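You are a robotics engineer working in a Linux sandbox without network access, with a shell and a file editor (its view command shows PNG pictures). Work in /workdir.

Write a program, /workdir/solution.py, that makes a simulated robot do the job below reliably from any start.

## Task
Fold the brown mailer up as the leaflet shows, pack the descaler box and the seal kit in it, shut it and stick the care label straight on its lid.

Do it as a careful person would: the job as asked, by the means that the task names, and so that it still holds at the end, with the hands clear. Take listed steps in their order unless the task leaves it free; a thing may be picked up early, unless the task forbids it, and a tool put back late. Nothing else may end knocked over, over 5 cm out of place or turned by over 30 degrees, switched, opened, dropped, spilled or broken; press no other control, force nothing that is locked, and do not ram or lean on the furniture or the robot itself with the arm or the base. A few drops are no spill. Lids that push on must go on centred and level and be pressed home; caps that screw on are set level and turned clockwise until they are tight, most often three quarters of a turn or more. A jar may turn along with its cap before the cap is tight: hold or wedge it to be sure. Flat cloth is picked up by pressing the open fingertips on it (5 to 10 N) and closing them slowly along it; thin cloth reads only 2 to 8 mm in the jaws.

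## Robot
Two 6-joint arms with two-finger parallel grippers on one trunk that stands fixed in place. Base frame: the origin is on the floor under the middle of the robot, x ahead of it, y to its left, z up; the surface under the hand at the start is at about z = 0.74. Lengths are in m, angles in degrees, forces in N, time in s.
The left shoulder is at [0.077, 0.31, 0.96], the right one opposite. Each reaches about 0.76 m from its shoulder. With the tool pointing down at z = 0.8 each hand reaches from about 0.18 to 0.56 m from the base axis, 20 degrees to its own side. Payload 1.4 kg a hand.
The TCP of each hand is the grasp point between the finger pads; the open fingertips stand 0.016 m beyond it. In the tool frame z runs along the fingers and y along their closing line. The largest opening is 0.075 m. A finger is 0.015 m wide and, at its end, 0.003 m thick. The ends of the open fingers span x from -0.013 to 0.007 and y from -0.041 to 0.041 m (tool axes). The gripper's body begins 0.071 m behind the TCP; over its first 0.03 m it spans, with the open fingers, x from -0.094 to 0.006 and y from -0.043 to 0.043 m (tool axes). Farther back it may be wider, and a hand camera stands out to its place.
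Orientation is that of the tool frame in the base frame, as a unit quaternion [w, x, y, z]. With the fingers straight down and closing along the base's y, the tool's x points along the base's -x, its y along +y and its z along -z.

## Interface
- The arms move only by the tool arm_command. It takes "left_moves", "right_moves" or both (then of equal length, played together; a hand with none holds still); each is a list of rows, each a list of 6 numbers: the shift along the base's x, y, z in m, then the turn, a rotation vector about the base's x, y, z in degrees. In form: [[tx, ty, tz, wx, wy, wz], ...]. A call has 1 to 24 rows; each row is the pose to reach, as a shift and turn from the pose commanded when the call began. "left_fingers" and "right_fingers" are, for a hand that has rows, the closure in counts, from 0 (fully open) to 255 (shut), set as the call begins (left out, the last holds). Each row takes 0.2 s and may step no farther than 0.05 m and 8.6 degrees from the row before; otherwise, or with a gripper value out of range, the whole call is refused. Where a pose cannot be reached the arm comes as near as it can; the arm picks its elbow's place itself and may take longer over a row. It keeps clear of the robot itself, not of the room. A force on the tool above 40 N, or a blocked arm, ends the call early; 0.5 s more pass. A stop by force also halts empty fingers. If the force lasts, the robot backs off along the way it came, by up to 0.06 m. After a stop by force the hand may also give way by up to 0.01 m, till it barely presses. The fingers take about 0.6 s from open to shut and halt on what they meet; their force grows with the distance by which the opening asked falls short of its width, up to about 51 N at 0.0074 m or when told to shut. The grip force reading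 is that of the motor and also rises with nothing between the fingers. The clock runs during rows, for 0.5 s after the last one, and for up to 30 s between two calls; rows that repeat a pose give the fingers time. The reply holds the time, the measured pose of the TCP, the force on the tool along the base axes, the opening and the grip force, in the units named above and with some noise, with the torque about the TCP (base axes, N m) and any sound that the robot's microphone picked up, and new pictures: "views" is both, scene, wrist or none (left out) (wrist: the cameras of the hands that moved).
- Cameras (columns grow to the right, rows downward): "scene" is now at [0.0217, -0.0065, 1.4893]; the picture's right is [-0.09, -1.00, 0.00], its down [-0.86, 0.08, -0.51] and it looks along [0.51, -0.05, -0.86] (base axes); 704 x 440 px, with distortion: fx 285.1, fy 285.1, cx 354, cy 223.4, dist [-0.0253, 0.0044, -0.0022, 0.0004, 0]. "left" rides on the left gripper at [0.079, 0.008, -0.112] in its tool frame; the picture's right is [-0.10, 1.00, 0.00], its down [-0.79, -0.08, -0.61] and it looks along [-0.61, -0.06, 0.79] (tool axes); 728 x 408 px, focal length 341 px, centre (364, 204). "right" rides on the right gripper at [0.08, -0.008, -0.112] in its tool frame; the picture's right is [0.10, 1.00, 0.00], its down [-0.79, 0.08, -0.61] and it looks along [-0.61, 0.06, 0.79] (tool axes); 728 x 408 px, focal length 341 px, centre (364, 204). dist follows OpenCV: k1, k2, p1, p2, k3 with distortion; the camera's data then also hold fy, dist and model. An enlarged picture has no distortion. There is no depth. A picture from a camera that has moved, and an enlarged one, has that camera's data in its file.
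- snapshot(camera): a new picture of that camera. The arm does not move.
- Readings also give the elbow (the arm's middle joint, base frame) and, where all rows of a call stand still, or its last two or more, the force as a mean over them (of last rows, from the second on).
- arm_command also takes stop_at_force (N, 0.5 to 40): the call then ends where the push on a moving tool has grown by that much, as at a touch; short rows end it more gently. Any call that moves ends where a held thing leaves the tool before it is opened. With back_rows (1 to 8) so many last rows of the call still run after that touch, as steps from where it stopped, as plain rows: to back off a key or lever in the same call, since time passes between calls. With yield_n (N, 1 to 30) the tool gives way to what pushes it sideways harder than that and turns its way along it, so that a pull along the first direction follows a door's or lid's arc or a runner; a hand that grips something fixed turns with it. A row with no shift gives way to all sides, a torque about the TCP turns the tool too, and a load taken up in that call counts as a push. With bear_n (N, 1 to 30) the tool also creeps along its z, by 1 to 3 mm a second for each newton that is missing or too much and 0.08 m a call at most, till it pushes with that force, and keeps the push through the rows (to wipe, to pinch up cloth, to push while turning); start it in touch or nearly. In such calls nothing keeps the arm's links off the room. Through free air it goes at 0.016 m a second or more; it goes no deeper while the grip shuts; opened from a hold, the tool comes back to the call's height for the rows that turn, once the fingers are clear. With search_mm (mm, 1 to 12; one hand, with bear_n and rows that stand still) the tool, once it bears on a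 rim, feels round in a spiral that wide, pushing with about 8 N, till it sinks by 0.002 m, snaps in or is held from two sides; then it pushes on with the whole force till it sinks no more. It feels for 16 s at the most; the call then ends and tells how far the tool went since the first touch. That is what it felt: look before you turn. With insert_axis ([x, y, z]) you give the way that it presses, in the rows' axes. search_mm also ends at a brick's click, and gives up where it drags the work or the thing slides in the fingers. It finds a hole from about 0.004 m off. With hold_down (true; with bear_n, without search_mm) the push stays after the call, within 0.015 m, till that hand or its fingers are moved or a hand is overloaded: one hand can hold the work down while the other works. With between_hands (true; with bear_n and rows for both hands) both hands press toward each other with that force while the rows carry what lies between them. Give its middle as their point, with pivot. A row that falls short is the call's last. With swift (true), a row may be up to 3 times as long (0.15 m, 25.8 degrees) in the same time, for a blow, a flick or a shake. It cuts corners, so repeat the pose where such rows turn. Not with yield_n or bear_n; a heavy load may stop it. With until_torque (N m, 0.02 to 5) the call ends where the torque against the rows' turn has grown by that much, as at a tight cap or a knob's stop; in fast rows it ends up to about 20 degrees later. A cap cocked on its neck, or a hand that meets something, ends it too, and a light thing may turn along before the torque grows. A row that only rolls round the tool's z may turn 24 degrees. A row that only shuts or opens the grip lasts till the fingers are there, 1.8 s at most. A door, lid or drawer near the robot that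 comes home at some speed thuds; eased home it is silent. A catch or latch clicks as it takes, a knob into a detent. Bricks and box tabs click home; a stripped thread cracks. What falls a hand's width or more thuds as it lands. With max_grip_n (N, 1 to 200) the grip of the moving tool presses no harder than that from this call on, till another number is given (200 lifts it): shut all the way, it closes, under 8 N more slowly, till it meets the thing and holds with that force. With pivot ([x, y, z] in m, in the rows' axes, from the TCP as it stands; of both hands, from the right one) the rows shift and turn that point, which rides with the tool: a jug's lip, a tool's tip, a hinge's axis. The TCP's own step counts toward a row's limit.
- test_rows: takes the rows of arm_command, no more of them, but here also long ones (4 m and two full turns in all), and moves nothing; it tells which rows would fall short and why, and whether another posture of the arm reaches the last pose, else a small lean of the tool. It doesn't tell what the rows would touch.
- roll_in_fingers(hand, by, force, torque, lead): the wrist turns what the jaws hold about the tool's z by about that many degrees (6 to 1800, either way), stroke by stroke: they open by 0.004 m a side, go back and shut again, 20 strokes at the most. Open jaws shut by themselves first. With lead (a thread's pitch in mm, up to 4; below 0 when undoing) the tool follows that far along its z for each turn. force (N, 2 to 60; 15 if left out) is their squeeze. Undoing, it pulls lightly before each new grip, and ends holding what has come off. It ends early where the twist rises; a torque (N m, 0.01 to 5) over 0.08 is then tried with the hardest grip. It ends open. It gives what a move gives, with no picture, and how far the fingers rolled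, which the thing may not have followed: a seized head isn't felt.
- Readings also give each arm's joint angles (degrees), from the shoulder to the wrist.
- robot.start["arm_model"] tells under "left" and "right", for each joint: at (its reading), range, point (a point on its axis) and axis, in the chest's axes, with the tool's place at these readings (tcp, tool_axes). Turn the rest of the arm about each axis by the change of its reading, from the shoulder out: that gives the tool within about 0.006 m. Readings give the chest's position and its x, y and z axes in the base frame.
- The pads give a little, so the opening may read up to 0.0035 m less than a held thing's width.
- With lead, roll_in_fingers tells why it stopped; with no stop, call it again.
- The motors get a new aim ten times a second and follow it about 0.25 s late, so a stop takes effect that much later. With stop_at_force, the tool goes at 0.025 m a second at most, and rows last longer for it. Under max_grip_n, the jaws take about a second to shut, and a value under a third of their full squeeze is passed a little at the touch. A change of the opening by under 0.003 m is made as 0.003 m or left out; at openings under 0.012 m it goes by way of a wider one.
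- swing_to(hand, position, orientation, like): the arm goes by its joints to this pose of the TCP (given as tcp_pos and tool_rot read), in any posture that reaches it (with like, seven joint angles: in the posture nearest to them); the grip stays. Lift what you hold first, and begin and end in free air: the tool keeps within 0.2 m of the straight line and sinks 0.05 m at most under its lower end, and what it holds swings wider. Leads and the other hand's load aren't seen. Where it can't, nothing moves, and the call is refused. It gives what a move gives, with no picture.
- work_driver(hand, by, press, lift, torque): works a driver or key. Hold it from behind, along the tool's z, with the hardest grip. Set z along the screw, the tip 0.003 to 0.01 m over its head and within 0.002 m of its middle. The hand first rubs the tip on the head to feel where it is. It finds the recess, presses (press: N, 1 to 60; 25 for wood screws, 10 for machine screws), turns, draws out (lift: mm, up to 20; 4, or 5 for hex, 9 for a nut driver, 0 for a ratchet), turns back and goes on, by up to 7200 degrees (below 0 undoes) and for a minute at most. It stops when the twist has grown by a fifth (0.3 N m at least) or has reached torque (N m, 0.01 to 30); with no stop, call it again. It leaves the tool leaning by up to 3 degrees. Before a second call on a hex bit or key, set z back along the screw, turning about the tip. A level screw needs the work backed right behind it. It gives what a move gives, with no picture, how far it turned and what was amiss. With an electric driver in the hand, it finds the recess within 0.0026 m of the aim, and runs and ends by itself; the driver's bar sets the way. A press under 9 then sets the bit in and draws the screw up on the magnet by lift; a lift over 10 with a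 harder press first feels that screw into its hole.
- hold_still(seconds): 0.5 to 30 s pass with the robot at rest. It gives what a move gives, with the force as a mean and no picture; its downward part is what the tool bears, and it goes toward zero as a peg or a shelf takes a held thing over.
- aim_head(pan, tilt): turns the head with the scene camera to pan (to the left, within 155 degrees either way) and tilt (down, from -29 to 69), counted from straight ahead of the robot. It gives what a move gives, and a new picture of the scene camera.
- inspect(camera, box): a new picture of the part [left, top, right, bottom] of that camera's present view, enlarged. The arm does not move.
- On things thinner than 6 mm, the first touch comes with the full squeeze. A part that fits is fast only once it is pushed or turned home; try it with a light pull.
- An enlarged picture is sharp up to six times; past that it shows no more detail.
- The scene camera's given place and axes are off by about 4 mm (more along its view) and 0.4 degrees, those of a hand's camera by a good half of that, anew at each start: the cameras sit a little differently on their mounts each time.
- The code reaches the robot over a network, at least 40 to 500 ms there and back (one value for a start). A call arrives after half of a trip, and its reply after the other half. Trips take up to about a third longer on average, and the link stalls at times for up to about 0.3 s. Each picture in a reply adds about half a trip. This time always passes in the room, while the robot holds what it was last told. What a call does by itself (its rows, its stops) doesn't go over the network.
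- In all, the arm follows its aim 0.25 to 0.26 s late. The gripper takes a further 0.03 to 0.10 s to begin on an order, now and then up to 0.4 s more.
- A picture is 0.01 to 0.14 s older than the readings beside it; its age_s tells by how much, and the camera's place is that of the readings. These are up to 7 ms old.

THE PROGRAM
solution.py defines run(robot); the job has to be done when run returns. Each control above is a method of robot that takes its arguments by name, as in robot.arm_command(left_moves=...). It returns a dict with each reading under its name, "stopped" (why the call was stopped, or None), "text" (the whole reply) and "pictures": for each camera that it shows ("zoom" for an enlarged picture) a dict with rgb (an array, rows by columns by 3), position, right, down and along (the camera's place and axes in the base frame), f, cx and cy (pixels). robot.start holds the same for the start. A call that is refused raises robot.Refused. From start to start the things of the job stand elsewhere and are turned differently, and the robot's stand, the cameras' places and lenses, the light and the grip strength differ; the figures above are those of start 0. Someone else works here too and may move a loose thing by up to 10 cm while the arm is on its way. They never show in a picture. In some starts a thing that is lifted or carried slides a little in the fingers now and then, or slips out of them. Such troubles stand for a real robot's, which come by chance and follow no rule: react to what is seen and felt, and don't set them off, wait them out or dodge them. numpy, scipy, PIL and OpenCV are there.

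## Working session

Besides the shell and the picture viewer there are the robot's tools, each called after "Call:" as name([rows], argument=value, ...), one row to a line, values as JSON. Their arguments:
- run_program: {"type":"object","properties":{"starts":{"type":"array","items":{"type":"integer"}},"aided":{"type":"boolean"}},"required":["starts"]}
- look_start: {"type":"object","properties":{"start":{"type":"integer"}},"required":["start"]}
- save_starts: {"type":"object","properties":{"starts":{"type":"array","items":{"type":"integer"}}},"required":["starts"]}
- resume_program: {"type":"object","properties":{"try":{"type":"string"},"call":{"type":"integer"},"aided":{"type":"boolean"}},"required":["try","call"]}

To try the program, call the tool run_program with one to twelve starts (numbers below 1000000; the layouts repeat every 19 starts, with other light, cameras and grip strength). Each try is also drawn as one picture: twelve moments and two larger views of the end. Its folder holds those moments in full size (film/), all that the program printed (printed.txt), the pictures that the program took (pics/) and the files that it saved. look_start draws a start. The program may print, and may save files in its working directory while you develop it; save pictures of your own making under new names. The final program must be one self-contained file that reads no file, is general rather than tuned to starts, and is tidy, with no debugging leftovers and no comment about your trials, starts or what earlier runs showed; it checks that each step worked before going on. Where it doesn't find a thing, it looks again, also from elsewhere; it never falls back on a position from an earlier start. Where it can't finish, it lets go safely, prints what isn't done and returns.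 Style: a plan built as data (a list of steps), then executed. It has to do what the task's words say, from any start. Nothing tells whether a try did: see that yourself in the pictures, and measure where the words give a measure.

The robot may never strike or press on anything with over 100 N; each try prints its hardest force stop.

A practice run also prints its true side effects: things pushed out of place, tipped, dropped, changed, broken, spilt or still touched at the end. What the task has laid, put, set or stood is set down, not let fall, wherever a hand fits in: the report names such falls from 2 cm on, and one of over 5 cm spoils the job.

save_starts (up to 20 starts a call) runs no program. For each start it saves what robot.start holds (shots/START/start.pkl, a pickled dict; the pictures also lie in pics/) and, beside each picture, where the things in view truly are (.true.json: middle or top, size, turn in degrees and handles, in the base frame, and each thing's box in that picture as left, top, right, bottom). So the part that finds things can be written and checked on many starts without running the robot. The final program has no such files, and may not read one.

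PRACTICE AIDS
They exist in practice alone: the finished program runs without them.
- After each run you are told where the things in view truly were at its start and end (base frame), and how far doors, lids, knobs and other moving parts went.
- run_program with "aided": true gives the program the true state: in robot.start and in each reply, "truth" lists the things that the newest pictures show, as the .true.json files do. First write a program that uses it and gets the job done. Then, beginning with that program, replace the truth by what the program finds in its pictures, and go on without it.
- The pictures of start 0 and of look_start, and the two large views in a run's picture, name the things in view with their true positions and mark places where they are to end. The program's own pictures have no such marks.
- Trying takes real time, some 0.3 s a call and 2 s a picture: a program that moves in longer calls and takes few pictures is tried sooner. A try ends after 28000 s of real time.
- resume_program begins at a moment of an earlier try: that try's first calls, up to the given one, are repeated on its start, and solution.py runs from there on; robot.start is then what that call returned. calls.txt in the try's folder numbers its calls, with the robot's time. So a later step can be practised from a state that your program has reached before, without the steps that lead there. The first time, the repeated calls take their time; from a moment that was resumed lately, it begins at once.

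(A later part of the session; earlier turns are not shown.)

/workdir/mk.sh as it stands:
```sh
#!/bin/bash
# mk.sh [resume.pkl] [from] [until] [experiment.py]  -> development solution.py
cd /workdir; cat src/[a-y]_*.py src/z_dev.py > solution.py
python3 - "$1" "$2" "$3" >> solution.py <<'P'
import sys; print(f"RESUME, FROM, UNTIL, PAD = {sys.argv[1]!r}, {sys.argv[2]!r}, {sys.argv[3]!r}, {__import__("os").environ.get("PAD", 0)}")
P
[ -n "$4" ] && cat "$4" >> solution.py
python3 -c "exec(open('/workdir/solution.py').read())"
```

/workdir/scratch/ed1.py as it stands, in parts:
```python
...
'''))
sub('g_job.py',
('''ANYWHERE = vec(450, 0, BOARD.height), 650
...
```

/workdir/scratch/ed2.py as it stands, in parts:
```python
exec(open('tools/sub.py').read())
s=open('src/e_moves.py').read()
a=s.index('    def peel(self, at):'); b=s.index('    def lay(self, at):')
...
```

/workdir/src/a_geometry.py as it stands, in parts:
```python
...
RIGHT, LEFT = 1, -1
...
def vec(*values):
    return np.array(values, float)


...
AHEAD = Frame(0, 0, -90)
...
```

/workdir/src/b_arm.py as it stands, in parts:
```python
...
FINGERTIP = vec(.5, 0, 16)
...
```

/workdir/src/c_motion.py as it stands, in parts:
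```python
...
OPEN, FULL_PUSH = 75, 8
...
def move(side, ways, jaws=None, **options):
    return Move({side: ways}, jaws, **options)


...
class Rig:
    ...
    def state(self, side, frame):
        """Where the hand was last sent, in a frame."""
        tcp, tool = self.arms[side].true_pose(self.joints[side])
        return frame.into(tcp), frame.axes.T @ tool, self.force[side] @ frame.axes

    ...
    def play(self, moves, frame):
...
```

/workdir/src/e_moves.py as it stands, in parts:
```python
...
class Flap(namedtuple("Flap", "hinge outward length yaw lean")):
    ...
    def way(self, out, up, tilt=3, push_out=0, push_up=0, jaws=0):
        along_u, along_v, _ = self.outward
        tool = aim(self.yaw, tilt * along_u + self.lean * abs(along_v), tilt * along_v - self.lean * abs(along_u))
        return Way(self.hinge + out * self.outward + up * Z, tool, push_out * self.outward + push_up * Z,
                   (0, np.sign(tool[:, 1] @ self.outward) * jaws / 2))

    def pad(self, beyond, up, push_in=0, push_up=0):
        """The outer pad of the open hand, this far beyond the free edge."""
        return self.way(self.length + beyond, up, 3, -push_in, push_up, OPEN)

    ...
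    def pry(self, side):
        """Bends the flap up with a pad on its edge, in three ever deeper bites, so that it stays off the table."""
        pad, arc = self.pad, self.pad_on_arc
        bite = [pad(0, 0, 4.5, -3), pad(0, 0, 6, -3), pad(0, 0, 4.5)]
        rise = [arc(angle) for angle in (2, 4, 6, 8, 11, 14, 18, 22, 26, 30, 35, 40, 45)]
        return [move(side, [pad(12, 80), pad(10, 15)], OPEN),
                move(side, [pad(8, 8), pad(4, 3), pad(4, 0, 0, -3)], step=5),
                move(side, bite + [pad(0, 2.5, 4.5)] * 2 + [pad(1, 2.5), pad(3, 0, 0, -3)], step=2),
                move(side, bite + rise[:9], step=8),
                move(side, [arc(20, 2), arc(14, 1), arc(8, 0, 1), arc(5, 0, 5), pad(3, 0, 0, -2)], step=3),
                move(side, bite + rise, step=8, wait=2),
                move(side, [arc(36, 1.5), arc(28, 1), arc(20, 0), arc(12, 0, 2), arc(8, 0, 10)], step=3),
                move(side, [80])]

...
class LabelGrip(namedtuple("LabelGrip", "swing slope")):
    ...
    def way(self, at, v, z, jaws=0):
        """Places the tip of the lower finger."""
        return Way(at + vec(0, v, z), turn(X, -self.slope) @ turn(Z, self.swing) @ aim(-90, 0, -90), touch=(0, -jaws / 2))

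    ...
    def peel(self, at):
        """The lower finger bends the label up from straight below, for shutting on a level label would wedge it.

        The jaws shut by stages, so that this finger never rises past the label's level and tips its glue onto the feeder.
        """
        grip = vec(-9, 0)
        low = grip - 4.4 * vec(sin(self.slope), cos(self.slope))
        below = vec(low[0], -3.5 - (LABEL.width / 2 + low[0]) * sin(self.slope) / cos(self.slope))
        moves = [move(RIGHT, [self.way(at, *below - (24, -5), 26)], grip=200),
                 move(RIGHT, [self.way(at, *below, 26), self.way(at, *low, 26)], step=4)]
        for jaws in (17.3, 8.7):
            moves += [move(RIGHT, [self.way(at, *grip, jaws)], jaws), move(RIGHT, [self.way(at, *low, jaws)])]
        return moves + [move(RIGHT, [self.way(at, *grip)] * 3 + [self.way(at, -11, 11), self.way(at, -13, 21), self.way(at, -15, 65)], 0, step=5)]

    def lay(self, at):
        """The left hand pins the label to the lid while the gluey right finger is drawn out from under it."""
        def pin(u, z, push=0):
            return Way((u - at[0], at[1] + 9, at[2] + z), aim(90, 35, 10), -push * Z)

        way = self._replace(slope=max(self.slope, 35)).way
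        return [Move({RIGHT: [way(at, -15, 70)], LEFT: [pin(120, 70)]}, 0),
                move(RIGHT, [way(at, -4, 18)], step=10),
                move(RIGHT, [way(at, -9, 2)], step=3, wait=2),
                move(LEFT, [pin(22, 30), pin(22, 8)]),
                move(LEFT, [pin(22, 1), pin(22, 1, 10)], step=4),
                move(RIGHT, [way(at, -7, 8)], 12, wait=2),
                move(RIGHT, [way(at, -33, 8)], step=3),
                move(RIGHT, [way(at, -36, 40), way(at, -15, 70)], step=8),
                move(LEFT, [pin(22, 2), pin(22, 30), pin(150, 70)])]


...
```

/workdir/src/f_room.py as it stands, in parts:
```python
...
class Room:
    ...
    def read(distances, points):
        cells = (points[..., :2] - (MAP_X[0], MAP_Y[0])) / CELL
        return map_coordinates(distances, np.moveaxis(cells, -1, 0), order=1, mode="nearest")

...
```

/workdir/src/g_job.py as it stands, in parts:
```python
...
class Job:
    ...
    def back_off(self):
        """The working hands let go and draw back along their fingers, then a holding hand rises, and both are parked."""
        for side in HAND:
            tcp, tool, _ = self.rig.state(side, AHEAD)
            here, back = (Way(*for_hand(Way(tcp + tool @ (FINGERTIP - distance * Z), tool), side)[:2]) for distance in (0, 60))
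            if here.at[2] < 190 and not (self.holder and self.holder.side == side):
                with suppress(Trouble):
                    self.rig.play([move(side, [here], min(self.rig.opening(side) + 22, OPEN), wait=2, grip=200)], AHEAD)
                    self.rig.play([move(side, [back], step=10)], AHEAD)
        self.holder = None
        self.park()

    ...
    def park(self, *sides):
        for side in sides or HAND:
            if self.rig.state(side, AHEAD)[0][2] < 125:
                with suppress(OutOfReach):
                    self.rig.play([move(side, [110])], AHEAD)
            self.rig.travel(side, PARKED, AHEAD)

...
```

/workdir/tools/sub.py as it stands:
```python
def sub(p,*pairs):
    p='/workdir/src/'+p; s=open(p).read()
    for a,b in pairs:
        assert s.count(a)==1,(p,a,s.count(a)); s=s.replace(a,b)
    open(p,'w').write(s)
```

```bash
cd /workdir && python3 - <<'E'
exec(open('tools/sub.py').read())
sub('e_moves.py',
("""        return [move(side, [pad(12, 80), pad(10, 15)], OPEN),
                move(side, [pad(8, 8), pad(4, 3), pad(4, 0, 0, -3)], step=5),
                move(side, bite + [pad(0, 2.5, 4.5)] * 2 + [pad(1, 2.5), pad(3, 0, 0, -3)], step=2),""",
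"""        landing = [pad(7, 2.5), pad(7, 0, 0, -3)]
        return [move(side, [pad(12, 80), pad(10, 15)], OPEN),
                move(side, [pad(8, 8)] + landing, step=5),
                move(side, bite + [pad(0, 2.5, 4.5)] * 2 + [pad(1, 2.5)] + landing, step=2),"""),
("arc(5, 0, 5), pad(3, 0, 0, -2)], step=3)","arc(5, 0, 5)] + landing, step=3)"),
("grip = vec(-9, 0)","grip = vec(-10, -.5)"),
("move(RIGHT, [way(at, -9, 2)], step=3, wait=2)","move(RIGHT, [way(at, -10, 2)], step=3, wait=2)"),
)
sub('g_job.py',
("""            if self.rig.state(side, AHEAD)[0][2] < 125:
                with suppress(OutOfReach):
                    self.rig.play([move(side, [110])], AHEAD)
""","""            tcp, tool, _ = self.rig.state(side, AHEAD)
            if tcp[2] < 125:
                with suppress(OutOfReach):
                    self.rig.play([move(side, [(tcp + tool @ FINGERTIP)[2], 110])], AHEAD)
"""))
E
cat src/f_room.py
```

```text
# ---------------------------------------------------------------- room to work

MAP_X, MAP_Y, CELL = np.arange(100, 900, 4), np.arange(-700, 700, 4), 4
TRUNK_FRONT, TRUNK_TOP = 172, 105
GRIPPER = FINGERTIP + vec(*[(x, way * half, -back) for way in (1, -1) for x, half, back in (
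    (0, 3, 0), (-20, 6, 16), (-45, 14, 46), (-75, 21, 64), (7, 23, 71), (-94, 43, 80), (-45, 43, 87), (7, 43, 87),
    (-94, 43, 117), (7, 43, 117), (58, 25, 107), (100, 25, 107), (100, 25, 150))])
BLANK_RIM = np.vstack([edge_blends([BLANK], 9)[0] @ BLANK, BLANK])
LID_UP_RIM = BLANK_RIM[BLANK_RIM[:, 1] < 50]
TRAY_RIM = grid(np.linspace(-81, 81, 7), [-47, 47], [0])
Poses = namedtuple("Poses", "tcp tool force point")
Stage = namedtuple("Stage", "rim poses")


def signed_distance(mask):
    """Distance to a region of the map, below zero inside it."""
    return CELL * (distance_transform_edt(~mask) - distance_transform_edt(mask))


def strain(margins):
    """Grows steeply as margins, in mm, run out."""
    margins = np.asarray(margins)
    return np.where(margins > 0, np.exp(-np.abs(margins) / 8), 1 - margins / 4).sum()


def poses_of(moves, side):
    """The waypoints of one hand in these moves."""
    ways = [way for each in moves for way in each.ways.get(side, []) if isinstance(way, Way)]
    at, tool, force, point = map(np.array, zip(*(for_hand(way, side) for way in ways)))
    return Poses(at - apply(tool, point), tool, force, point)


class Room:
    """Where the table ends and where things stand on it."""

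    def __init__(self, view, table, mailer, goods, label):
        seen, cells = hues(view, table), grid(MAP_X, MAP_Y, [0])

        def on_map(mask):
            return np.uint8(view.sample(np.float32(mask), view.project(cells)) > .5).reshape(len(MAP_X), len(MAP_Y))

        def near(frame, half_length, half_width):
            return (np.abs(frame.into(cells)[:, :2]) < (half_length, half_width)).all(1).reshape(bare.shape)

        bare = on_map(bare_table(seen))
        top = np.maximum.accumulate(outline(bare)) > 0
        self.to_edge = signed_distance(~top)
        things = (self.to_edge > 8) & (bare == 0) & (cv2.dilate(on_map(cover(view, mailer)), np.ones((3, 3))) == 0)
        things = cv2.morphologyEx(np.uint8(things), cv2.MORPH_OPEN, np.ones((3, 3))) > 0
        if label:
            things |= near(label, LABEL.length / 2, LABEL.width / 2)
        low = np.any([near(frame, 70, 60) for frame in goods] + [np.zeros_like(things)], 0)
        self.to_board, self.to_tall_things = signed_distance(things & low), signed_distance(things & ~low)
        self.board_shift = np.zeros(3)

    def with_board_shifted(self, shift):
        room = copy(self)
        room.board_shift = shift
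        return room

    @staticmethod
    def read(distances, points):
        cells = (points[..., :2] - (MAP_X[0], MAP_Y[0])) / CELL
        return map_coordinates(distances, np.moveaxis(cells, -1, 0), order=1, mode="nearest")

    def to_things(self, points):
        return np.minimum(self.read(self.to_tall_things, points), self.read(self.to_board, points - self.board_shift))

    def on_table(self, points):
        return self.read(self.to_edge, points) > 3

    def hand_margins(self, arm, poses, frame):
        """What these poses leave to the joints' limits, the trunk, low things and tall things."""
        tcp, tool = frame.out(poses.tcp), frame.axes @ poses.tool
        joints = arm.joints_for(tcp, tool)
        # The robot keeps clear of its trunk by where the hand is sent to, so the first newtons of each push have to fit in.
        force = poses.force * FULL_PUSH / np.maximum(np.linalg.norm(poses.force, axis=1, keepdims=True), FULL_PUSH)
        sent = arm.forward(joints + arm.give(joints, force @ frame.axes.T, poses.point))
        body, read_body = (at[:, None] + GRIPPER @ axes.transpose(0, 2, 1) for at, axes in ((tcp, tool), sent))
        read_body = np.where(np.isnan(read_body), body, read_body)
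        body[:, :2] += apply(tool, poses.point - FINGERTIP)[:, None]
        height = body[..., 2]
        return vec(arm.margin(joints).min(),
                   np.maximum(read_body[..., 0] - TRUNK_FRONT, read_body[..., 2] - TRUNK_TOP).min(),
                   np.maximum(self.to_things(body) - 6, height - 30).min(),
                   np.maximum(self.read(self.to_tall_things, body) - 8, height - 80).min())

    def front_overhang(self, frame):
        """How far the front wall's edge stands out over the table's, where it is lifted."""
        return -self.read(self.to_edge, frame.out([FRONT_FLAP.pad(0, 0).at]))[0]

    def mailer_margins(self, rim, frame):
        overhang = self.front_overhang(frame)
        return vec(self.to_things(frame.out(rim)).min() - 8,
                   self.read(self.to_edge, frame.out(vec((-205, -25, 0), (205, -25, 0), (-80, -46, 0), (80, -46, 0)))).min(),
                   max(-overhang - 6, overhang - 8))

    def hand_strain(self, arms, moves, frame, reaching_for_a_thing=False):
        sides = {side for each in moves for side in each.ways}
        return sum(strain(self.hand_margins(arms[side], poses_of(moves, side), frame)[:2 if reaching_for_a_thing else 4])
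                   for side in sides)

    def work_strain(self, arms, stages, frame):
        """The strain of the next stage of the work, and a little of the later ones', for which the mailer can be moved again."""
        strains = [strain(self.mailer_margins(rim, frame)) + sum(strain(self.hand_margins(arms[side], poses[side], frame)) for side in HAND)
                   for rim, poses in stages]
        return strains[0] + np.log1p(strains[1:]).sum() / 2

    def work_place(self, arms, stages, now):
        """Where the mailer should lie for these stages of the work, and the strain that is left there."""
        def score(pose):
            return -self.work_strain(arms, stages, Frame(*pose)) - now.gap_to(Frame(*pose)) / 500

        seeds = sorted(grid([345, 375, 405], np.arange(-120, 81, 40), [-100, -90, -80]), key=score)[-3:]
        place = Frame(*max((climb(score, seed, (2, 3, 1)) for seed in [now.pose, *seeds]), key=lambda found: found[1])[0])
        return place, self.work_strain(arms, stages, place)

    def edge_to_shove(self, arms, board, blank, stages):
        """The board's edge to push on where the board lies on the blank or crowds these stages of the work, else None."""
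        def strain_after(edge):
            shift = -SHOVE * edge.axes @ X
            rim = board.out(grid(np.linspace(-.5, .5, 5) * BOARD.length, np.linspace(-.5, .5, 3) * BOARD.width, [0])) + shift
            return (self.with_board_shifted(shift).work_place(arms, stages, blank)[1] + self.best_shove(arms, edge)[0]
                    + strain([self.read(self.to_tall_things, rim).min(), self.read(self.to_edge, rim).min()]))

        ways = sorted(ways_off_blank(board, blank), key=lambda way: way[1])
        if ways[0][1] > 9:
            return ways[0][0]
        now = self.work_place(arms, stages, blank)[1]
        strains = {edge: strain_after(edge) for edge, distance in ways if distance < SHOVE and now > 1.8}
        return min((edge for edge in strains if strains[edge] < now - .8), key=strains.get, default=None)

    def best_pin(self, arms, side, blank, force):
        """The way of pressing on the flat blank that leaves a hand the most room; in the frame AHEAD."""
        spots = [spot for spot in blank.out(grid([-110, -35, 35, 110], [0], [0]).tolist() + [(0, 140, 0)]) if self.read(self.to_edge, spot[None]) > 20]
        pins = [pin_down(side, AHEAD.into(spot) * (side, 1, 1), lean, force) for spot in spots for lean in (0, -22)]
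        return min(pins, key=lambda moves: self.hand_strain(arms, moves, AHEAD))

    def best_shove(self, arms, edge, height=2):
        shoves = [shove_board(tilt, height) for tilt in (0, 8, -12)]
        return min(((self.hand_strain(arms, moves, edge, True), moves) for moves in shoves), key=lambda each: each[0])

    def slide_path(self, rim, start, goal):
        """Poses close together along which the mailer slides past the things on the table."""
        first, last = (frame.shifted(*BLANK_MIDDLE[:2]).pose for frame in (start, goal))
        shares, knots = np.linspace(0, 1, 25), np.linspace(0, 1, 5)

        def along(vias, end):
            return np.column_stack([np.interp(shares, knots, column) for column in np.vstack([first, vias.reshape(3, 3), end]).T])

        def score(vias, end):
            poses = along(vias, end)
            rims = poses[:, None] * (1, 1, 0) + (rim - BLANK_MIDDLE) @ turn(Z, poses[:, 2]).transpose(0, 2, 1)
            strains = [strain([things, edge - 70]) for things, edge in
                       zip(self.to_things(rims).min(1), self.read(self.to_edge, poses))]
            steps = np.linalg.norm(np.diff(poses, axis=0) * (1, 1, 2), axis=1)
            return -steps @ (1 + np.convolve(strains, (1, 1), "valid")) - steps @ steps / 20

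        turning = wrap(last[2] - first[2])
        ends = [vec(*last[:2], first[2] + each) for each in (turning, turning - 360 * np.sign(turning)) if abs(each) < 260]
        vias, _, end = max(((*climb(lambda vias: score(vias, end), np.linspace(first, end, 5)[1:4].ravel(), (3, 3, 2) * 3), end)
                            for end in ends), key=lambda found: found[1])
        return [Frame(*pose).shifted(*-BLANK_MIDDLE[:2]) for pose in along(vias, end)]

    def best_stroke(self, arms, path, flat):
        """The way of dragging the mailer along a path that leaves the hands the most room."""
        def stroke_strain(spots, leans):
            tracks = np.array([frame.out(spots) for frame in path])
            margins = [(tracks[:, 1, 1] - tracks[:, 0, 1]).min() - 150, self.read(self.to_edge, tracks).min() - 10]
            moves = dragging(path, spots, leans, tilt)
            hands = [self.hand_margins(arms[side], poses_of(moves, side), AHEAD) for side in HAND]
            return strain(np.concatenate([margins, *hands])) - sum(leans) / 500 - np.ptp(tracks[len(path) // 2, :, 1]) / 1000

        pairs = ((110, 0), (-110, 0)), ((0, -70), (0, 160)), ((110, -10), (-50, 140)), ((-110, -10), (50, 140))
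        pairs, tilt = (pairs, 10) if flat else ([((126, 0), (-126, 0))], 30)
        choices = [(vec((*pair[way], 2.5), (*pair[1 - way], 2.5)), leans) for pair in pairs for way in (0, 1)
                   for leans in ((0, 0), (0, -22), (-22, 0), (-22, -22))]
        return dragging(path, *min(choices, key=lambda choice: stroke_strain(*choice)), tilt)

    def free_spot(self, arms, mailer, lean):
        """A bare place left of the mailer where goods can be set down and taken again by a hand that leans well over."""
        def spot_strain(spot):
            rim = spot.out(grid([-45, 0, 45], [-45, 0, 45], [0]))
            margins = self.to_things(rim).min(), self.read(self.to_edge, rim).min(), -mailer.into(rim)[:, 0].max() - 130
            return strain(margins) + self.hand_strain(arms, take_goods(LEFT, 0, lean) + take_goods(LEFT, 0, -33), spot)

        return min((Frame(x, y, -90) for x, y in grid(np.arange(280, 560, 20), np.arange(60, 460, 20))), key=spot_strain)

    def label_grip_and_place(self, arms, label, now):
        """The grip on the label and the place of the shut mailer that leave the hands the most room."""
        def peel_strain(grip):
            moves = grip.approach(FEEDER.height * Z) + grip.peel(FEEDER.height * Z)
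            return self.hand_strain(arms, moves, label, True) + grip.slope / 20 + abs(grip.swing) / 80

        def best_place(grip):
            moves = grip.lay(LABEL_ON_LID) + press_label(LEFT, LABEL_ON_LID)
            poses = {side: poses_of(moves, side) for side in HAND}

            def score(pose):
                goal = Frame(*pose)
                rim = goal.out(TRAY_RIM)
                margins = [self.hand_margins(arms[side], poses[side], goal) for side in HAND]
                margins.append([self.to_things(rim).min() - 10, self.read(self.to_edge, rim).min() - 10])
                return -strain(np.concatenate(margins)) - self.hand_strain(arms, carrying(now, goal), now) - now.gap_to(goal) / 500

            pose, top = climb(score, now.pose + (25, 0, 20), (4, 4, 2))
            return top - peel_strain(grip), grip, Frame(*pose)

        grips = [min((LabelGrip(swing, slope) for slope in (16, 22, 28, 34, 40, 46)), key=peel_strain) for swing in (-15, 0, 15, 28)]
        return max(map(best_place, grips), key=lambda found: found[0])[1:]


def board_under(goods):
    """The board, while the goods still lie side by side on it."""
    first, second = (frame.origin for frame in goods)
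    return abs(np.linalg.norm(second - first) - BOARD.length / 2) < 20 and Frame(*(first + second)[:2] / 2, heading(second - first))


def ways_off_blank(board, blank):
    """Yields each edge of the board, and how far the board has to be pushed by it to be clear of the blank."""
    for quarter, (length, width) in enumerate([BOARD[:2], BOARD[1::-1]] * 2):
        edge = board.shifted(0, 0, 90 * quarter).shifted(length / 2, 0)
        rim = edge.into(blank.out(BLANK_RIM))
        yield edge, 7 - rim[np.abs(rim[:, 1]) < width / 2 + 3, 0].min(initial=7)


def dragging(path, spots, leans, tilt):
    """Both hands press on spots of the blank and drag it along a path; in the frame AHEAD."""
    stages = {}
    for side, spot, lean in zip(HAND, spots, leans):
        tool = aim(0, tilt, lean)
        track = np.array([AHEAD.into(frame.out(spot)) for frame in path]) * (side, 1, 1)
        track += (track - track[0]) * (.05 + 3 / max(np.linalg.norm(track[-1] - track[0]), 6))
        steps = np.gradient(track, axis=0)
        pulls = 3 * steps / max(np.linalg.norm(steps, axis=1).mean(), 10 / len(track)) - 4 * Z
        stages[side] = ([Way(track[0] + 90 * Z, tool)], [Way(track[0] + 6 * Z, tool)], [Way(track[0], tool), Way(track[0], tool, -4 * Z)],
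                        [Way(at, tool, pull) for at, pull in zip(track, pulls)] + [Way(track[-1], tool, -Z), 30],
                        [Way(track[-1] + (60, 0, 110), aim(0, 22, lean))])
    return [Move({side: stages[side][k] for side in HAND}, 0, step) for k, step in enumerate((25, 25, 3, 8, 25))]
```

```bash
cd /workdir && PAD=1900 ./mk.sh
```

```text
(no output)
```

Call:
run_program(starts=[400,401,402,403,404,405,406,407,408,409,410,411], aided=true)

```text
start 400: the program ran to its end; ended at 1174 s after 464 calls; force stops 0; side effects: none; picture: runs/118_start400/film.png
truly, at the start (base frame, m): brown mailer middle [0.408, -0.038, 0.741], turned -104.0 degrees; descaler box middle [0.562, 0.267, 0.757], turned 16.0 degrees; brown mailer inside top [0.412, -0.039, 0.742], turned -104.0 degrees; seal kit middle [0.535, 0.347, 0.757], turned 21.0 degrees; care label middle [0.431, -0.333, 0.815], turned -98.0 degrees; brown mailer right front ear middle [0.314, -0.116, 0.741], turned to -0.0 degrees (shut 90.0, open 0.0); brown mailer front wall middle [0.336, -0.021, 0.741], turned to 0.0 degrees (shut 90.0, open 0.0); brown mailer right outer wall middle [0.382, -0.145, 0.741], turned to -0.0 degrees (shut 90.0, open 0.0); brown mailer right wall top middle [0.375, -0.176, 0.741], turned to -0.0 degrees (shut 90.0, open 0.0); brown mailer right inner wall middle [0.368, -0.205, 0.741], turned to -0.0 degrees (shut 90.0, open 0.0); brown mailer right back ear middle [0.456, -0.151, 0.741], turned to 0.0 degrees (shut 90.0, open 0.0); brown mailer back wall middle [0.481, -0.056, 0.741], turned to -0.0 degrees (shut 90.0, open 0.0); brown mailer left front ear middle [0.36, 0.074, 0.741], turned to -0.0 degrees (shut 90.0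, open 0.0); brown mailer left outer wall middle [0.434, 0.069, 0.741], turned to -0.0 degrees (shut 90.0, open 0.0); brown mailer right lid wing middle [0.531, -0.165, 0.741], turned to 0.0 degrees (shut 90.0, open 0.0); brown mailer left back ear middle [0.503, 0.04, 0.741], turned to 0.0 degrees (shut 90.0, open 0.0)
truly, at the end (base frame, m): brown mailer middle [0.401, -0.004, 0.741], turned -77.0 degrees; seal kit middle [0.397, 0.024, 0.751], turned 13.0 degrees; care label middle [0.405, -0.024, 0.798], turned -77.0 degrees; label feeder middle [0.491, -0.342, 0.777], turned -98.0 degrees; trim ring middle [0.581, 0.47, 0.758], turned -90.0 degrees; trim ring middle [0.581, 0.54, 0.758], turned -90.0 degrees; care set board middle [0.548, 0.307, 0.744], turned 19.0 degrees; panel dial rack middle [0.621, 0.505, 0.749], turned -90.0 degrees; panel dial middle [0.629, 0.47, 0.756], turned -90.0 degrees; panel dial middle [0.629, 0.54, 0.756], turned -90.0 degrees; brown mailer right front ear middle [0.393, -0.086, 0.768], turned to 89.9 degrees (shut 90.0, open 0.0); brown mailer right wall top middle [0.419, -0.08, 0.799], turned to 89.9 degrees (shut 90.0, open 0.0); brown mailer left wall top middle [0.383, 0.073, 0.799], turned to 95.0 degrees (shut 90.0, open 0.0); display bezel middle [0.669, 0.505, 0.753], turned -90.0 degrees; brown mailer right outer wall middle [0.419, -0.083, 0.77], turned to 89.6 degrees (shut 90.0, open 0.0); brown mailer left outer wall middle [0.382, 0.075, 0.77], turned to 89.6 degrees (shut 90.0, open 0.0)
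truly, parts that move: brown mailer right front ear turns from 90 (shut) to 0 (open) degrees: -0 at the start, -27.6 to 170.8 on the way, 89.9 at the end; brown mailer front wall turns from 90 (shut) to 0 (open) degrees: 0 at the start, 0 to 153.4 on the way, 89.3 at the end; brown mailer right outer wall turns from 90 (shut) to 0 (open) degrees: -0 at the start, -0.6 to 90.5 on the way, 89.6 at the end; brown mailer right wall top turns from 90 (shut) to 0 (open) degrees: -0 at the start, -0 to 102.4 on the way, 89.9 at the end; brown mailer right inner wall turns from 90 (shut) to 0 (open) degrees: -0 at the start, -0 to 110.2 on the way, 89.4 at the end; brown mailer right back ear turns from 90 (shut) to 0 (open) degrees: 0 at the start, -11.3 to 165.6 on the way, 90 at the end; brown mailer back wall turns from 90 (shut) to 0 (open) degrees: -0 at the start, -0 to 146.3 on the way, 91.1 at the end; brown mailer left front ear turns from 90 (shut) to 0 (open) degrees: -0 at the start, -27.6 to 172 on the way, 89.9 at the end
-77.2] e[ 1.3 -1.2 -0.2] s0.92 tf=113/88 llw=90/98
  label [ 1.  -1.6  0. ] 0.3 60 0.66

[35] take the hands awayMOVED
  #202 brown mailer [  5. -13.   0.] near 132 in make room for folding the walls
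  #418 brown mailer [32.  2.  0.] near 96 in stick the label on the lid
  #418 descaler box [41.  4.  0.] near 68 in stick the label on the lid
  #418 seal kit [23.  2.  0.] near 67 in stick the label on the lid

============================================================================================================================================================================================================================================================================================================================================================================================================================================================================================================================================================================================================================================================================================================================================================================================================================================================================================================================================================================================================================================================================================================================================================================================================================================================================================================================================================================================================================================================================================================================================================================================================================================================================================================================================================================================================================================================================================================================================================================
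 DONE calls 464 real 1057 sim 1173.7 clicks 2 retries [] box [401.  -4. -77.] seal [-28.   2.  11.] y90 t0 desc [30.  3. 11.] y91 t0 care [20. -1. 58.] y0 t3 rlw=98 lwt=95 liw=84 llw=98

start 401: the program ran to its end; ended at 1401 s after 542 calls; force stops 0; side effects: none; picture: runs/118_start401/film.png
truly, at the start (base frame, m): brown mailer middle [0.33, -0.107, 0.741], turned -94.0 degrees; descaler box middle [0.275, 0.246, 0.757], turned -111.0 degrees; brown mailer inside top [0.334, -0.107, 0.742], turned -94.0 degrees; seal kit middle [0.355, 0.22, 0.757], turned -106.0 degrees; care label middle [0.321, -0.427, 0.815], turned -99.0 degrees; brown mailer right outer wall middle [0.323, -0.217, 0.741], turned to -0.0 degrees (shut 90.0, open 0.0); brown mailer right wall top middle [0.32, -0.248, 0.741], turned to -0.0 degrees (shut 90.0, open 0.0); brown mailer left front ear middle [0.264, -0.004, 0.741], turned to -0.0 degrees (shut 90.0, open 0.0); brown mailer right inner wall middle [0.318, -0.278, 0.741], turned to -0.0 degrees (shut 90.0, open 0.0); brown mailer right back ear middle [0.396, -0.21, 0.741], turned to 0.0 degrees (shut 90.0, open 0.0); brown mailer left wall top middle [0.34, 0.034, 0.741], turned to -0.0 degrees (shut 90.0, open 0.0); brown mailer left inner wall middle [0.342, 0.065, 0.741], turned to -0.0 degrees (shut 90.0, open 0.0); brown mailer right front ear middle [0.25, -0.2, 0.741], turned to -0.0 degrees (shut 90.0, open 0.0); brown mailer left outer wall middle [0.338, 0.003, 0.741], turned to -0.0 degrees (shut 90.0, open 0.0); brown mailer back wall middle [0.405, -0.112, 0.741], turned to -0.0 degrees (shut 90.0, open 0.0); brown mailer front wall middle [0.256, -0.102, 0.741], turned to 0.0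 degrees (shut 90.0, open 0.0)
truly, at the end (base frame, m): seal kit middle [0.383, -0.007, 0.751], turned -179.0 degrees; care label middle [0.317, -0.435, 0.76], turned -99.0 degrees; label feeder middle [0.381, -0.437, 0.777], turned -99.0 degrees; trim ring middle [0.481, 0.44, 0.758], turned -90.0 degrees; trim ring middle [0.481, 0.37, 0.758], turned -90.0 degrees; care set board middle [0.315, 0.233, 0.744], turned -108.0 degrees; panel dial middle [0.529, 0.44, 0.756], turned -90.0 degrees; panel dial rack middle [0.521, 0.405, 0.749], turned -90.0 degrees; panel dial middle [0.529, 0.37, 0.756], turned -90.0 degrees; display bezel middle [0.569, 0.405, 0.753], turned -90.0 degrees; brown mailer right wall top middle [0.384, -0.111, 0.799], turned to 93.8 degrees (shut 90.0, open 0.0); fascia middle [0.641, 0.5, 0.76], turned -90.0 degrees; brown mailer right outer wall middle [0.384, -0.113, 0.77], turned to 89.6 degrees (shut 90.0, open 0.0); brown mailer right inner wall middle [0.384, -0.108, 0.77], turned to 85.4 degrees (shut 90.0, open 0.0); brown mailer right lid wing middle [0.384, -0.102, 0.776], turned to 98.5 degrees (shut 90.0, open 0.0); brown button middle [0.493, 0.79, 0.759], turned -90.0 degrees
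truly, parts that move: brown mailer right outer wall turns from 90 (shut) to 0 (open) degrees: -0 at the start, -0.1 to 90.5 on the way, 89.6 at the end; brown mailer right wall top turns from 90 (shut) to 0 (open) degrees: -0 at the start, -0 to 103.1 on the way, 93.8 at the end; brown mailer left front ear turns from 90 (shut) to 0 (open) degrees: -0 at the start, -39 to 168.5 on the way, 90 at the end; brown mailer right inner wall turns from 90 (shut) to 0 (open) degrees: -0 at the start, -0 to 110.2 on the way, 85.4 at the end; brown mailer right back ear turns from 90 (shut) to 0 (open) degrees: 0 at the start, -27.5 to 167.9 on the way, 90 at the end; brown mailer left wall top turns from 90 (shut) to 0 (open) degrees: -0 at the start, -0 to 99.8 on the way, 95.4 at the end; brown mailer left inner wall turns from 90 (shut) to 0 (open) degrees: -0 at the start, -0 to 106.4 on the way, 83.8 at the end; brown mailer right front ear turns from 90 (shut) to 0 (open) degrees: -0 at the start, -39 to 169.5 on the way, 90 at the end
r 71 in stick the label on the lid
  #444 care label [ -4.  -7. -57.] near 137 in stick the label on the lid
  #489 brown mailer [-14.  28.   0.] near 97 in stick the label on the lid
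  #489 seal kit [-8. 28.  0.] near 71 in stick the label on the lid

============================================================================================================================================================================================================================================================================================================================================================================================================================================================================================================================================================================================================================================================================================================================================================================================================================================================================================================================================================================================================================================================================================================================================================================================================================================================================================================================================================================================================================================================================================================================================================================================================================================================================================================================================================================================================================================================================================================================================================================
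 TROUBLE in [33] stick the label on the lid: the care label is not to be seen calls 542 real 1182 sim 1400.4 clicks 2 retries ['481 stick the label on the lid', '516 stick the label on the lid'] box [382. -32. -89.] seal [-25.   1.  11.] y-90 t0 desc [55. 21. 11.] y-77 t0 care [402. -72.  20.] y-10 t58 rwt=94 riw=85 lwt=95 liw=84 rlw=98 llw=98

start 402: the program ran to its end; ended at 1134 s after 465 calls; force stops 0; side effects: none; picture: runs/118_start402/film.png
truly, at the start (base frame, m): brown mailer middle [0.454, -0.038, 0.741], turned -109.0 degrees; descaler box middle [0.484, 0.392, 0.757], turned -164.0 degrees; brown mailer inside top [0.458, -0.039, 0.742], turned -109.0 degrees; seal kit middle [0.51, 0.312, 0.757], turned -159.0 degrees; care label middle [0.539, -0.341, 0.815], turned -83.0 degrees; care set board middle [0.497, 0.352, 0.744], turned -162.0 degrees; brown mailer right inner wall middle [0.398, -0.2, 0.741], turned to -0.0 degrees (shut 90.0, open 0.0); brown mailer right wall top middle [0.408, -0.171, 0.741], turned to -0.0 degrees (shut 90.0, open 0.0); label feeder middle [0.598, -0.334, 0.777], turned -83.0 degrees; brown mailer right outer wall middle [0.418, -0.141, 0.741], turned to -0.0 degrees (shut 90.0, open 0.0); brown mailer right front ear middle [0.353, -0.106, 0.741], turned to -0.0 degrees (shut 90.0, open 0.0); brown mailer right back ear middle [0.491, -0.154, 0.741], turned to 0.0 degrees (shut 90.0, open 0.0); trim ring middle [0.631, 0.47, 0.758], turned -90.0 degrees; trim ring middle [0.631, 0.54, 0.758], turned -90.0 degrees; brown mailer right lid wing middle [0.564, -0.175, 0.741], turned to 0.0 degrees (shut 90.0, open 0.0)
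truly, at the end (base frame, m): brown mailer middle [0.45, 0.023, 0.741], turned -71.0 degrees; seal kit middle [0.446, 0.047, 0.751], turned -159.0 degrees; care label middle [0.462, 0.004, 0.798], turned -71.0 degrees; care set board middle [0.497, 0.352, 0.744], turned -162.0 degrees; label feeder middle [0.598, -0.334, 0.777], turned -83.0 degrees; trim ring middle [0.631, 0.47, 0.758], turned -90.0 degrees; trim ring middle [0.631, 0.54, 0.758], turned -90.0 degrees; brown mailer left wall top middle [0.424, 0.097, 0.799], turned to 96.0 degrees (shut 90.0, open 0.0); brown mailer left outer wall middle [0.423, 0.099, 0.77], turned to 89.6 degrees (shut 90.0, open 0.0); brown mailer left front ear middle [0.399, 0.088, 0.768], turned to 89.8 degrees (shut 90.0, open 0.0); brown mailer left inner wall middle [0.425, 0.094, 0.77], turned to 83.3 degrees (shut 90.0, open 0.0); brown mailer left lid wing middle [0.427, 0.089, 0.776], turned to 97.9 degrees (shut 90.0, open 0.0); panel dial rack middle [0.671, 0.505, 0.749], turned -90.0 degrees; panel dial middle [0.679, 0.47, 0.756], turned -90.0 degrees
truly, parts that move: brown mailer right inner wall turns from 90 (shut) to 0 (open) degrees: -0 at the start, -0 to 108.6 on the way, 88.5 at the end; brown mailer right wall top turns from 90 (shut) to 0 (open) degrees: -0 at the start, -0 to 102.7 on the way, 90.8 at the end; brown mailer right outer wall turns from 90 (shut) to 0 (open) degrees: -0 at the start, -0.1 to 90.5 on the way, 89.6 at the end; brown mailer right front ear turns from 90 (shut) to 0 (open) degrees: -0 at the start, -26.9 to 172 on the way, 89.9 at the end; brown mailer right back ear turns from 90 (shut) to 0 (open) degrees: 0 at the start, -27.5 to 168.4 on the way, 90 at the end; brown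 mailer right lid wing turns from 90 (shut) to 0 (open) degrees: 0 at the start, -37.4 to 171.6 on the way, 97.2 at the end; brown mailer back wall turns from 90 (shut) to 0 (open) degrees: -0 at the start, -0 to 152.7 on the way, 91.1 at the end; brown mailer front wall turns from 90 (shut) to 0 (open) degrees: 0 at the start, 0 to 152.3 on the way, 89.3 at the end
0.] near 91 in turn the right lid wing forward
  #361 descaler box [-4. 23.  0.] near 114 in turn the right lid wing forward
  #361 seal kit [-3. 23.  0.] near 70 in turn the right lid wing forward
  #419 brown mailer [53.  3.  0.] near 95 in stick the label on the lid
  #419 descaler box [70.  6.  0.] near 60 in stick the label on the lid
  #419 seal kit [42.  3.  0.] near 74 in stick the label on the lid

====================================================================================================================================================================================================================================================================================================================================================================================================================================================================================================================================================================================================================================================================================================================================================================================================================================================================================================================================================================================================================================================================================================================================================================================================================================================================================================================================================================================================================================================================================================================================================================================================================================================================================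========================================================================================================================================================================================================================================================================================
 DONE calls 465 real 1028 sim 1134.0 clicks 2 retries [] box [450.  23. -71.] seal [-24.   4.  11.] y-88 t0 desc [36.  3. 11.] y-89 t0 care [22.  5. 58.] y0 t3 rlw=97 lwt=96 liw=83 llw=98

start 403: the program ran to its end; ended at 1111 s after 467 calls; force stops 0; side effects: none; picture: runs/118_start403/film.png
truly, at the start (base frame, m): brown mailer middle [0.384, -0.026, 0.741], turned -110.0 degrees; descaler box middle [0.403, 0.204, 0.759], turned -22.0 degrees; brown mailer inside top [0.387, -0.027, 0.742], turned -110.0 degrees; seal kit middle [0.431, 0.283, 0.758], turned -17.0 degrees; care label middle [0.494, -0.383, 0.815], turned -126.0 degrees; care set board middle [0.417, 0.243, 0.745], turned -20.0 degrees; brown mailer left front ear middle [0.348, 0.091, 0.741], turned to 0.0 degrees (shut 90.0, open 0.0); brown mailer left inner wall middle [0.441, 0.136, 0.741], turned to -0.0 degrees (shut 90.0, open 0.0); brown mailer left wall top middle [0.431, 0.107, 0.741], turned to -0.1 degrees (shut 90.0, open 0.0); brown mailer left outer wall middle [0.421, 0.078, 0.741], turned to 0.0 degrees (shut 90.0, open 0.0); brown mailer right wall top middle [0.336, -0.159, 0.741], turned to 0.0 degrees (shut 90.0, open 0.0); brown mailer right outer wall middle [0.346, -0.129, 0.741], turned to -0.0 degrees (shut 90.0, open 0.0); brown mailer right front ear middle [0.282, -0.094, 0.741], turned to -0.0 degrees (shut 90.0, open 0.0); brown mailer right inner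 wall middle [0.326, -0.188, 0.741], turned to 0.0 degrees (shut 90.0, open 0.0); brown mailer front wall middle [0.313, -0.001, 0.741], turned to 0.1 degrees (shut 90.0, open 0.0); brown mailer right back ear middle [0.419, -0.143, 0.741], turned to -0.0 degrees (shut 90.0, open 0.0)
truly, at the end (base frame, m): brown mailer middle [0.408, -0.041, 0.741], turned -68.0 degrees; seal kit middle [0.402, -0.017, 0.751], turned 22.0 degrees; care label middle [0.424, -0.065, 0.798], turned -68.0 degrees; label feeder middle [0.542, -0.419, 0.777], turned -126.0 degrees; care set board middle [0.428, 0.27, 0.744], turned -20.0 degrees; trim ring middle [0.581, 0.44, 0.758], turned -90.0 degrees; trim ring middle [0.581, 0.37, 0.758], turned -90.0 degrees; panel dial middle [0.629, 0.44, 0.756], turned -90.0 degrees; panel dial rack middle [0.621, 0.405, 0.749], turned -90.0 degrees; brown mailer right front ear middle [0.413, -0.124, 0.768], turned to 89.8 degrees (shut 90.0, open 0.0); brown mailer right wall top middle [0.438, -0.114, 0.799], turned to 91.2 degrees (shut 90.0, open 0.0); panel dial middle [0.629, 0.37, 0.756], turned -90.0 degrees; brown mailer right outer wall middle [0.438, -0.116, 0.77], turned to 89.6 degrees (shut 90.0, open 0.0); brown mailer right inner wall middle [0.436, -0.112, 0.771], turned to 88.1 degrees (shut 90.0, open 0.0); brown mailer right lid wing middle [0.435, -0.106, 0.776], turned to 97.4 degrees (shut 90.0, open 0.0); display bezel middle [0.669, 0.405, 0.753], turned -90.0 degrees
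truly, parts that move: brown mailer left front ear turns from 90 (shut) to 0 (open) degrees: 0 at the start, -28.7 to 164.5 on the way, 89.5 at the end; brown mailer left inner wall turns from 90 (shut) to 0 (open) degrees: -0 at the start, -0 to 107.7 on the way, 84.5 at the end; brown mailer left wall top turns from 90 (shut) to 0 (open) degrees: -0.1 at the start, -0.1 to 96.1 on the way, 94.8 at the end; brown mailer left outer wall turns from 90 (shut) to 0 (open) degrees: 0 at the start, -0.4 to 90.5 on the way, 89.6 at the end; brown mailer right wall top turns from 90 (shut) to 0 (open) degrees: 0 at the start, 0 to 102.6 on the way, 91.2 at the end; brown mailer right outer wall turns from 90 (shut) to 0 (open) degrees: -0 at the start, -0.2 to 90.5 on the way, 89.6 at the end; brown mailer right front ear turns from 90 (shut) to 0 (open) degrees: -0 at the start, -28.7 to 171.7 on the way, 89.8 at the end; brown mailer right inner wall turns from 90 (shut) to 0 (open) degrees: 0 at the start, 0 to 108.1 on the way, 88.1 at the end
 27. -2.] near 47 in clear the board out of the way
  #49 seal kit [12. 26. -1.] near 130 in clear the board out of the way
  #49 care set board [11. 27. -1.] near 89 in clear the board out of the way
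  #421 brown mailer [50. 18.  0.] near 98 in stick the label on the lid
  #421 descaler box [65. 23.  0.] near 66 in stick the label on the lid
  #421 seal kit [39. 18.  0.] near 76 in stick the label on the lid

============================================================================================================================================================================================================================================================================================================================================================================================================================================================================================================================================================================================================================================================================================================================================================================================================================================================================================================================================================================================================================================================================================================================================================================================================================================================================================================================================================================================================================================================================================================================================================================================================================================================================================================================================================================================================================================================================================================================================================================
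 DONE calls 467 real 991 sim 1110.9 clicks 2 retries [] box [408. -41. -68.] seal [-25.   3.  11.] y90 t0 desc [34.  4. 11.] y93 t0 care [28.  6. 58.] y0 t3 llw=98 lwt=95 liw=84 rlw=97

start 404: the program ran to its end; ended at 1126 s after 468 calls; force stops 0; side effects: none; picture: runs/118_start404/film.png
truly, at the start (base frame, m): brown mailer middle [0.375, 0.059, 0.741], turned -96.0 degrees; descaler box middle [0.374, 0.29, 0.759], turned -8.0 degrees; brown mailer inside top [0.379, 0.058, 0.742], turned -96.0 degrees; seal kit middle [0.382, 0.373, 0.758], turned -3.0 degrees; care label middle [0.474, -0.271, 0.815], turned -115.0 degrees; brown mailer right front ear middle [0.292, -0.03, 0.741], turned to -0.0 degrees (shut 90.0, open 0.0); brown mailer right outer wall middle [0.363, -0.05, 0.741], turned to -0.0 degrees (shut 90.0, open 0.0); brown mailer right wall top middle [0.36, -0.082, 0.741], turned to 0.0 degrees (shut 90.0, open 0.0); brown mailer front wall middle [0.301, 0.067, 0.741], turned to 0.0 degrees (shut 90.0, open 0.0); brown mailer right inner wall middle [0.356, -0.112, 0.741], turned to 0.0 degrees (shut 90.0, open 0.0); brown mailer right back ear middle [0.437, -0.047, 0.741], turned to -0.0 degrees (shut 90.0, open 0.0); brown mailer left front ear middle [0.314, 0.165, 0.741], turned to -0.0 degrees (shut 90.0, open 0.0); brown mailer left inner wall middle [0.395, 0.23, 0.741], turned to -0.1 degrees (shut 90.0, open 0.0); brown mailer back wall middle [0.45, 0.05, 0.741], turned to -0.0 degrees (shut 90.0, open 0.0); brown mailer left wall top middle [0.391, 0.199, 0.741], turned to -0.1 degrees (shut 90.0, open 0.0); care set board middle [0.378, 0.331, 0.745], turned -6.0 degrees
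truly, at the end (base frame, m): brown mailer middle [0.411, 0.015, 0.741], turned -71.0 degrees; seal kit middle [0.405, 0.043, 0.751], turned 19.0 degrees; care label middle [0.421, -0.003, 0.798], turned -71.0 degrees; care set board middle [0.38, 0.36, 0.744], turned -6.0 degrees; trim ring middle [0.531, 0.47, 0.758], turned -90.0 degrees; trim ring middle [0.531, 0.54, 0.758], turned -90.0 degrees; label feeder middle [0.528, -0.296, 0.777], turned -115.0 degrees; panel dial rack middle [0.571, 0.505, 0.749], turned -90.0 degrees; panel dial middle [0.579, 0.47, 0.756], turned -90.0 degrees; panel dial middle [0.579, 0.54, 0.756], turned -90.0 degrees; display bezel middle [0.619, 0.505, 0.753], turned -90.0 degrees; brown mailer left wall top middle [0.385, 0.089, 0.799], turned to 93.2 degrees (shut 90.0, open 0.0); brown mailer left outer wall middle [0.385, 0.091, 0.77], turned to 89.6 degrees (shut 90.0, open 0.0); brown mailer left front ear middle [0.36, 0.08, 0.768], turned to 89.9 degrees (shut 90.0, open 0.0); brown mailer left inner wall middle [0.386, 0.086, 0.77], turned to 86.1 degrees (shut 90.0, open 0.0); brown mailer left lid wing middle [0.389, 0.081, 0.776], turned to 97.3 degrees (shut 90.0, open 0.0)
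truly, parts that move: brown mailer right front ear turns from 90 (shut) to 0 (open) degrees: -0 at the start, -23.7 to 170.8 on the way, 89.9 at the end; brown mailer right outer wall turns from 90 (shut) to 0 (open) degrees: -0 at the start, -0.2 to 90.5 on the way, 89.6 at the end; brown mailer right wall top turns from 90 (shut) to 0 (open) degrees: 0 at the start, 0 to 102.8 on the way, 91.6 at the end; brown mailer front wall turns from 90 (shut) to 0 (open) degrees: 0 at the start, 0 to 151.3 on the way, 89.3 at the end; brown mailer right inner wall turns from 90 (shut) to 0 (open) degrees: 0 at the start, 0 to 108.1 on the way, 87.7 at the end; brown mailer right back ear turns from 90 (shut) to 0 (open) degrees: -0 at the start, -27.5 to 167.2 on the way, 90 at the end; brown mailer left front ear turns from 90 (shut) to 0 (open) degrees: -0 at the start, -23.7 to 171.5 on the way, 89.9 at the end; brown mailer left inner wall turns from 90 (shut) to 0 (open) degrees: -0.1 at the start, -0.1 to 107.9 on the way, 86.1 at the end
 28. -2.] near 51 in clear the board out of the way
  #48 seal kit [ 2. 28. -1.] near 135 in clear the board out of the way
  #48 care set board [ 2. 29. -1.] near 95 in clear the board out of the way
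  #422 brown mailer [ 37. -12.   0.] near 95 in stick the label on the lid
  #422 descaler box [47. -9.  0.] near 72 in stick the label on the lid
  #422 seal kit [ 27. -13.   0.] near 67 in stick the label on the lid

============================================================================================================================================================================================================================================================================================================================================================================================================================================================================================================================================================================================================================================================================================================================================================================================================================================================================================================================================================================================================================================================================================================================================================================================================================================================================================================================================================================================================================================================================================================================================================================================================================================================================================================================================================================================================================================================================================================================================================================
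 DONE calls 468 real 1027 sim 1125.5 clicks 2 retries [] box [411.  15. -71.] seal [-28.   3.  11.] y90 t0 desc [29.  5. 11.] y91 t0 care [20.  4. 58.] y0 t3 llw=97 liw=86 rlw=97

start 405: the program ran to its end; ended at 1173 s after 492 calls; force stops 0; side effects: none; picture: runs/118_start405/film.png
truly, at the start (base frame, m): brown mailer middle [0.416, 0.016, 0.741], turned -106.0 degrees; descaler box middle [0.398, 0.265, 0.758], turned -105.0 degrees; brown mailer inside top [0.42, 0.015, 0.742], turned -106.0 degrees; seal kit middle [0.48, 0.248, 0.758], turned -100.0 degrees; care label middle [0.523, -0.354, 0.815], turned -107.0 degrees; brown mailer left front ear middle [0.372, 0.13, 0.741], turned to -0.0 degrees (shut 90.0, open 0.0); care set board middle [0.439, 0.256, 0.745], turned -102.0 degrees; brown mailer left inner wall middle [0.462, 0.181, 0.741], turned to -0.1 degrees (shut 90.0, open 0.0); brown mailer left wall top middle [0.454, 0.152, 0.741], turned to -0.1 degrees (shut 90.0, open 0.0); brown mailer left outer wall middle [0.446, 0.122, 0.741], turned to 0.1 degrees (shut 90.0, open 0.0); brown mailer front wall middle [0.344, 0.036, 0.741], turned to 0.0 degrees (shut 90.0, open 0.0); brown mailer right front ear middle [0.319, -0.059, 0.741], turned to 0.0 degrees (shut 90.0, open 0.0); brown mailer left back ear middle [0.513, 0.09, 0.741], turned to 0.0 degrees (shut 90.0, open 0.0); brown mailer right wall top middle [0.377, -0.12, 0.741], turned to -0.0 degrees (shut 90.0, open 0.0); brown mailer right inner wall middle [0.369, -0.15, 0.741], turned to -0.0 degrees (shut 90.0, open 0.0); brown mailer right outer wall middle [0.386, -0.09, 0.741], turned to 0.0 degrees (shut 90.0, open 0.0)
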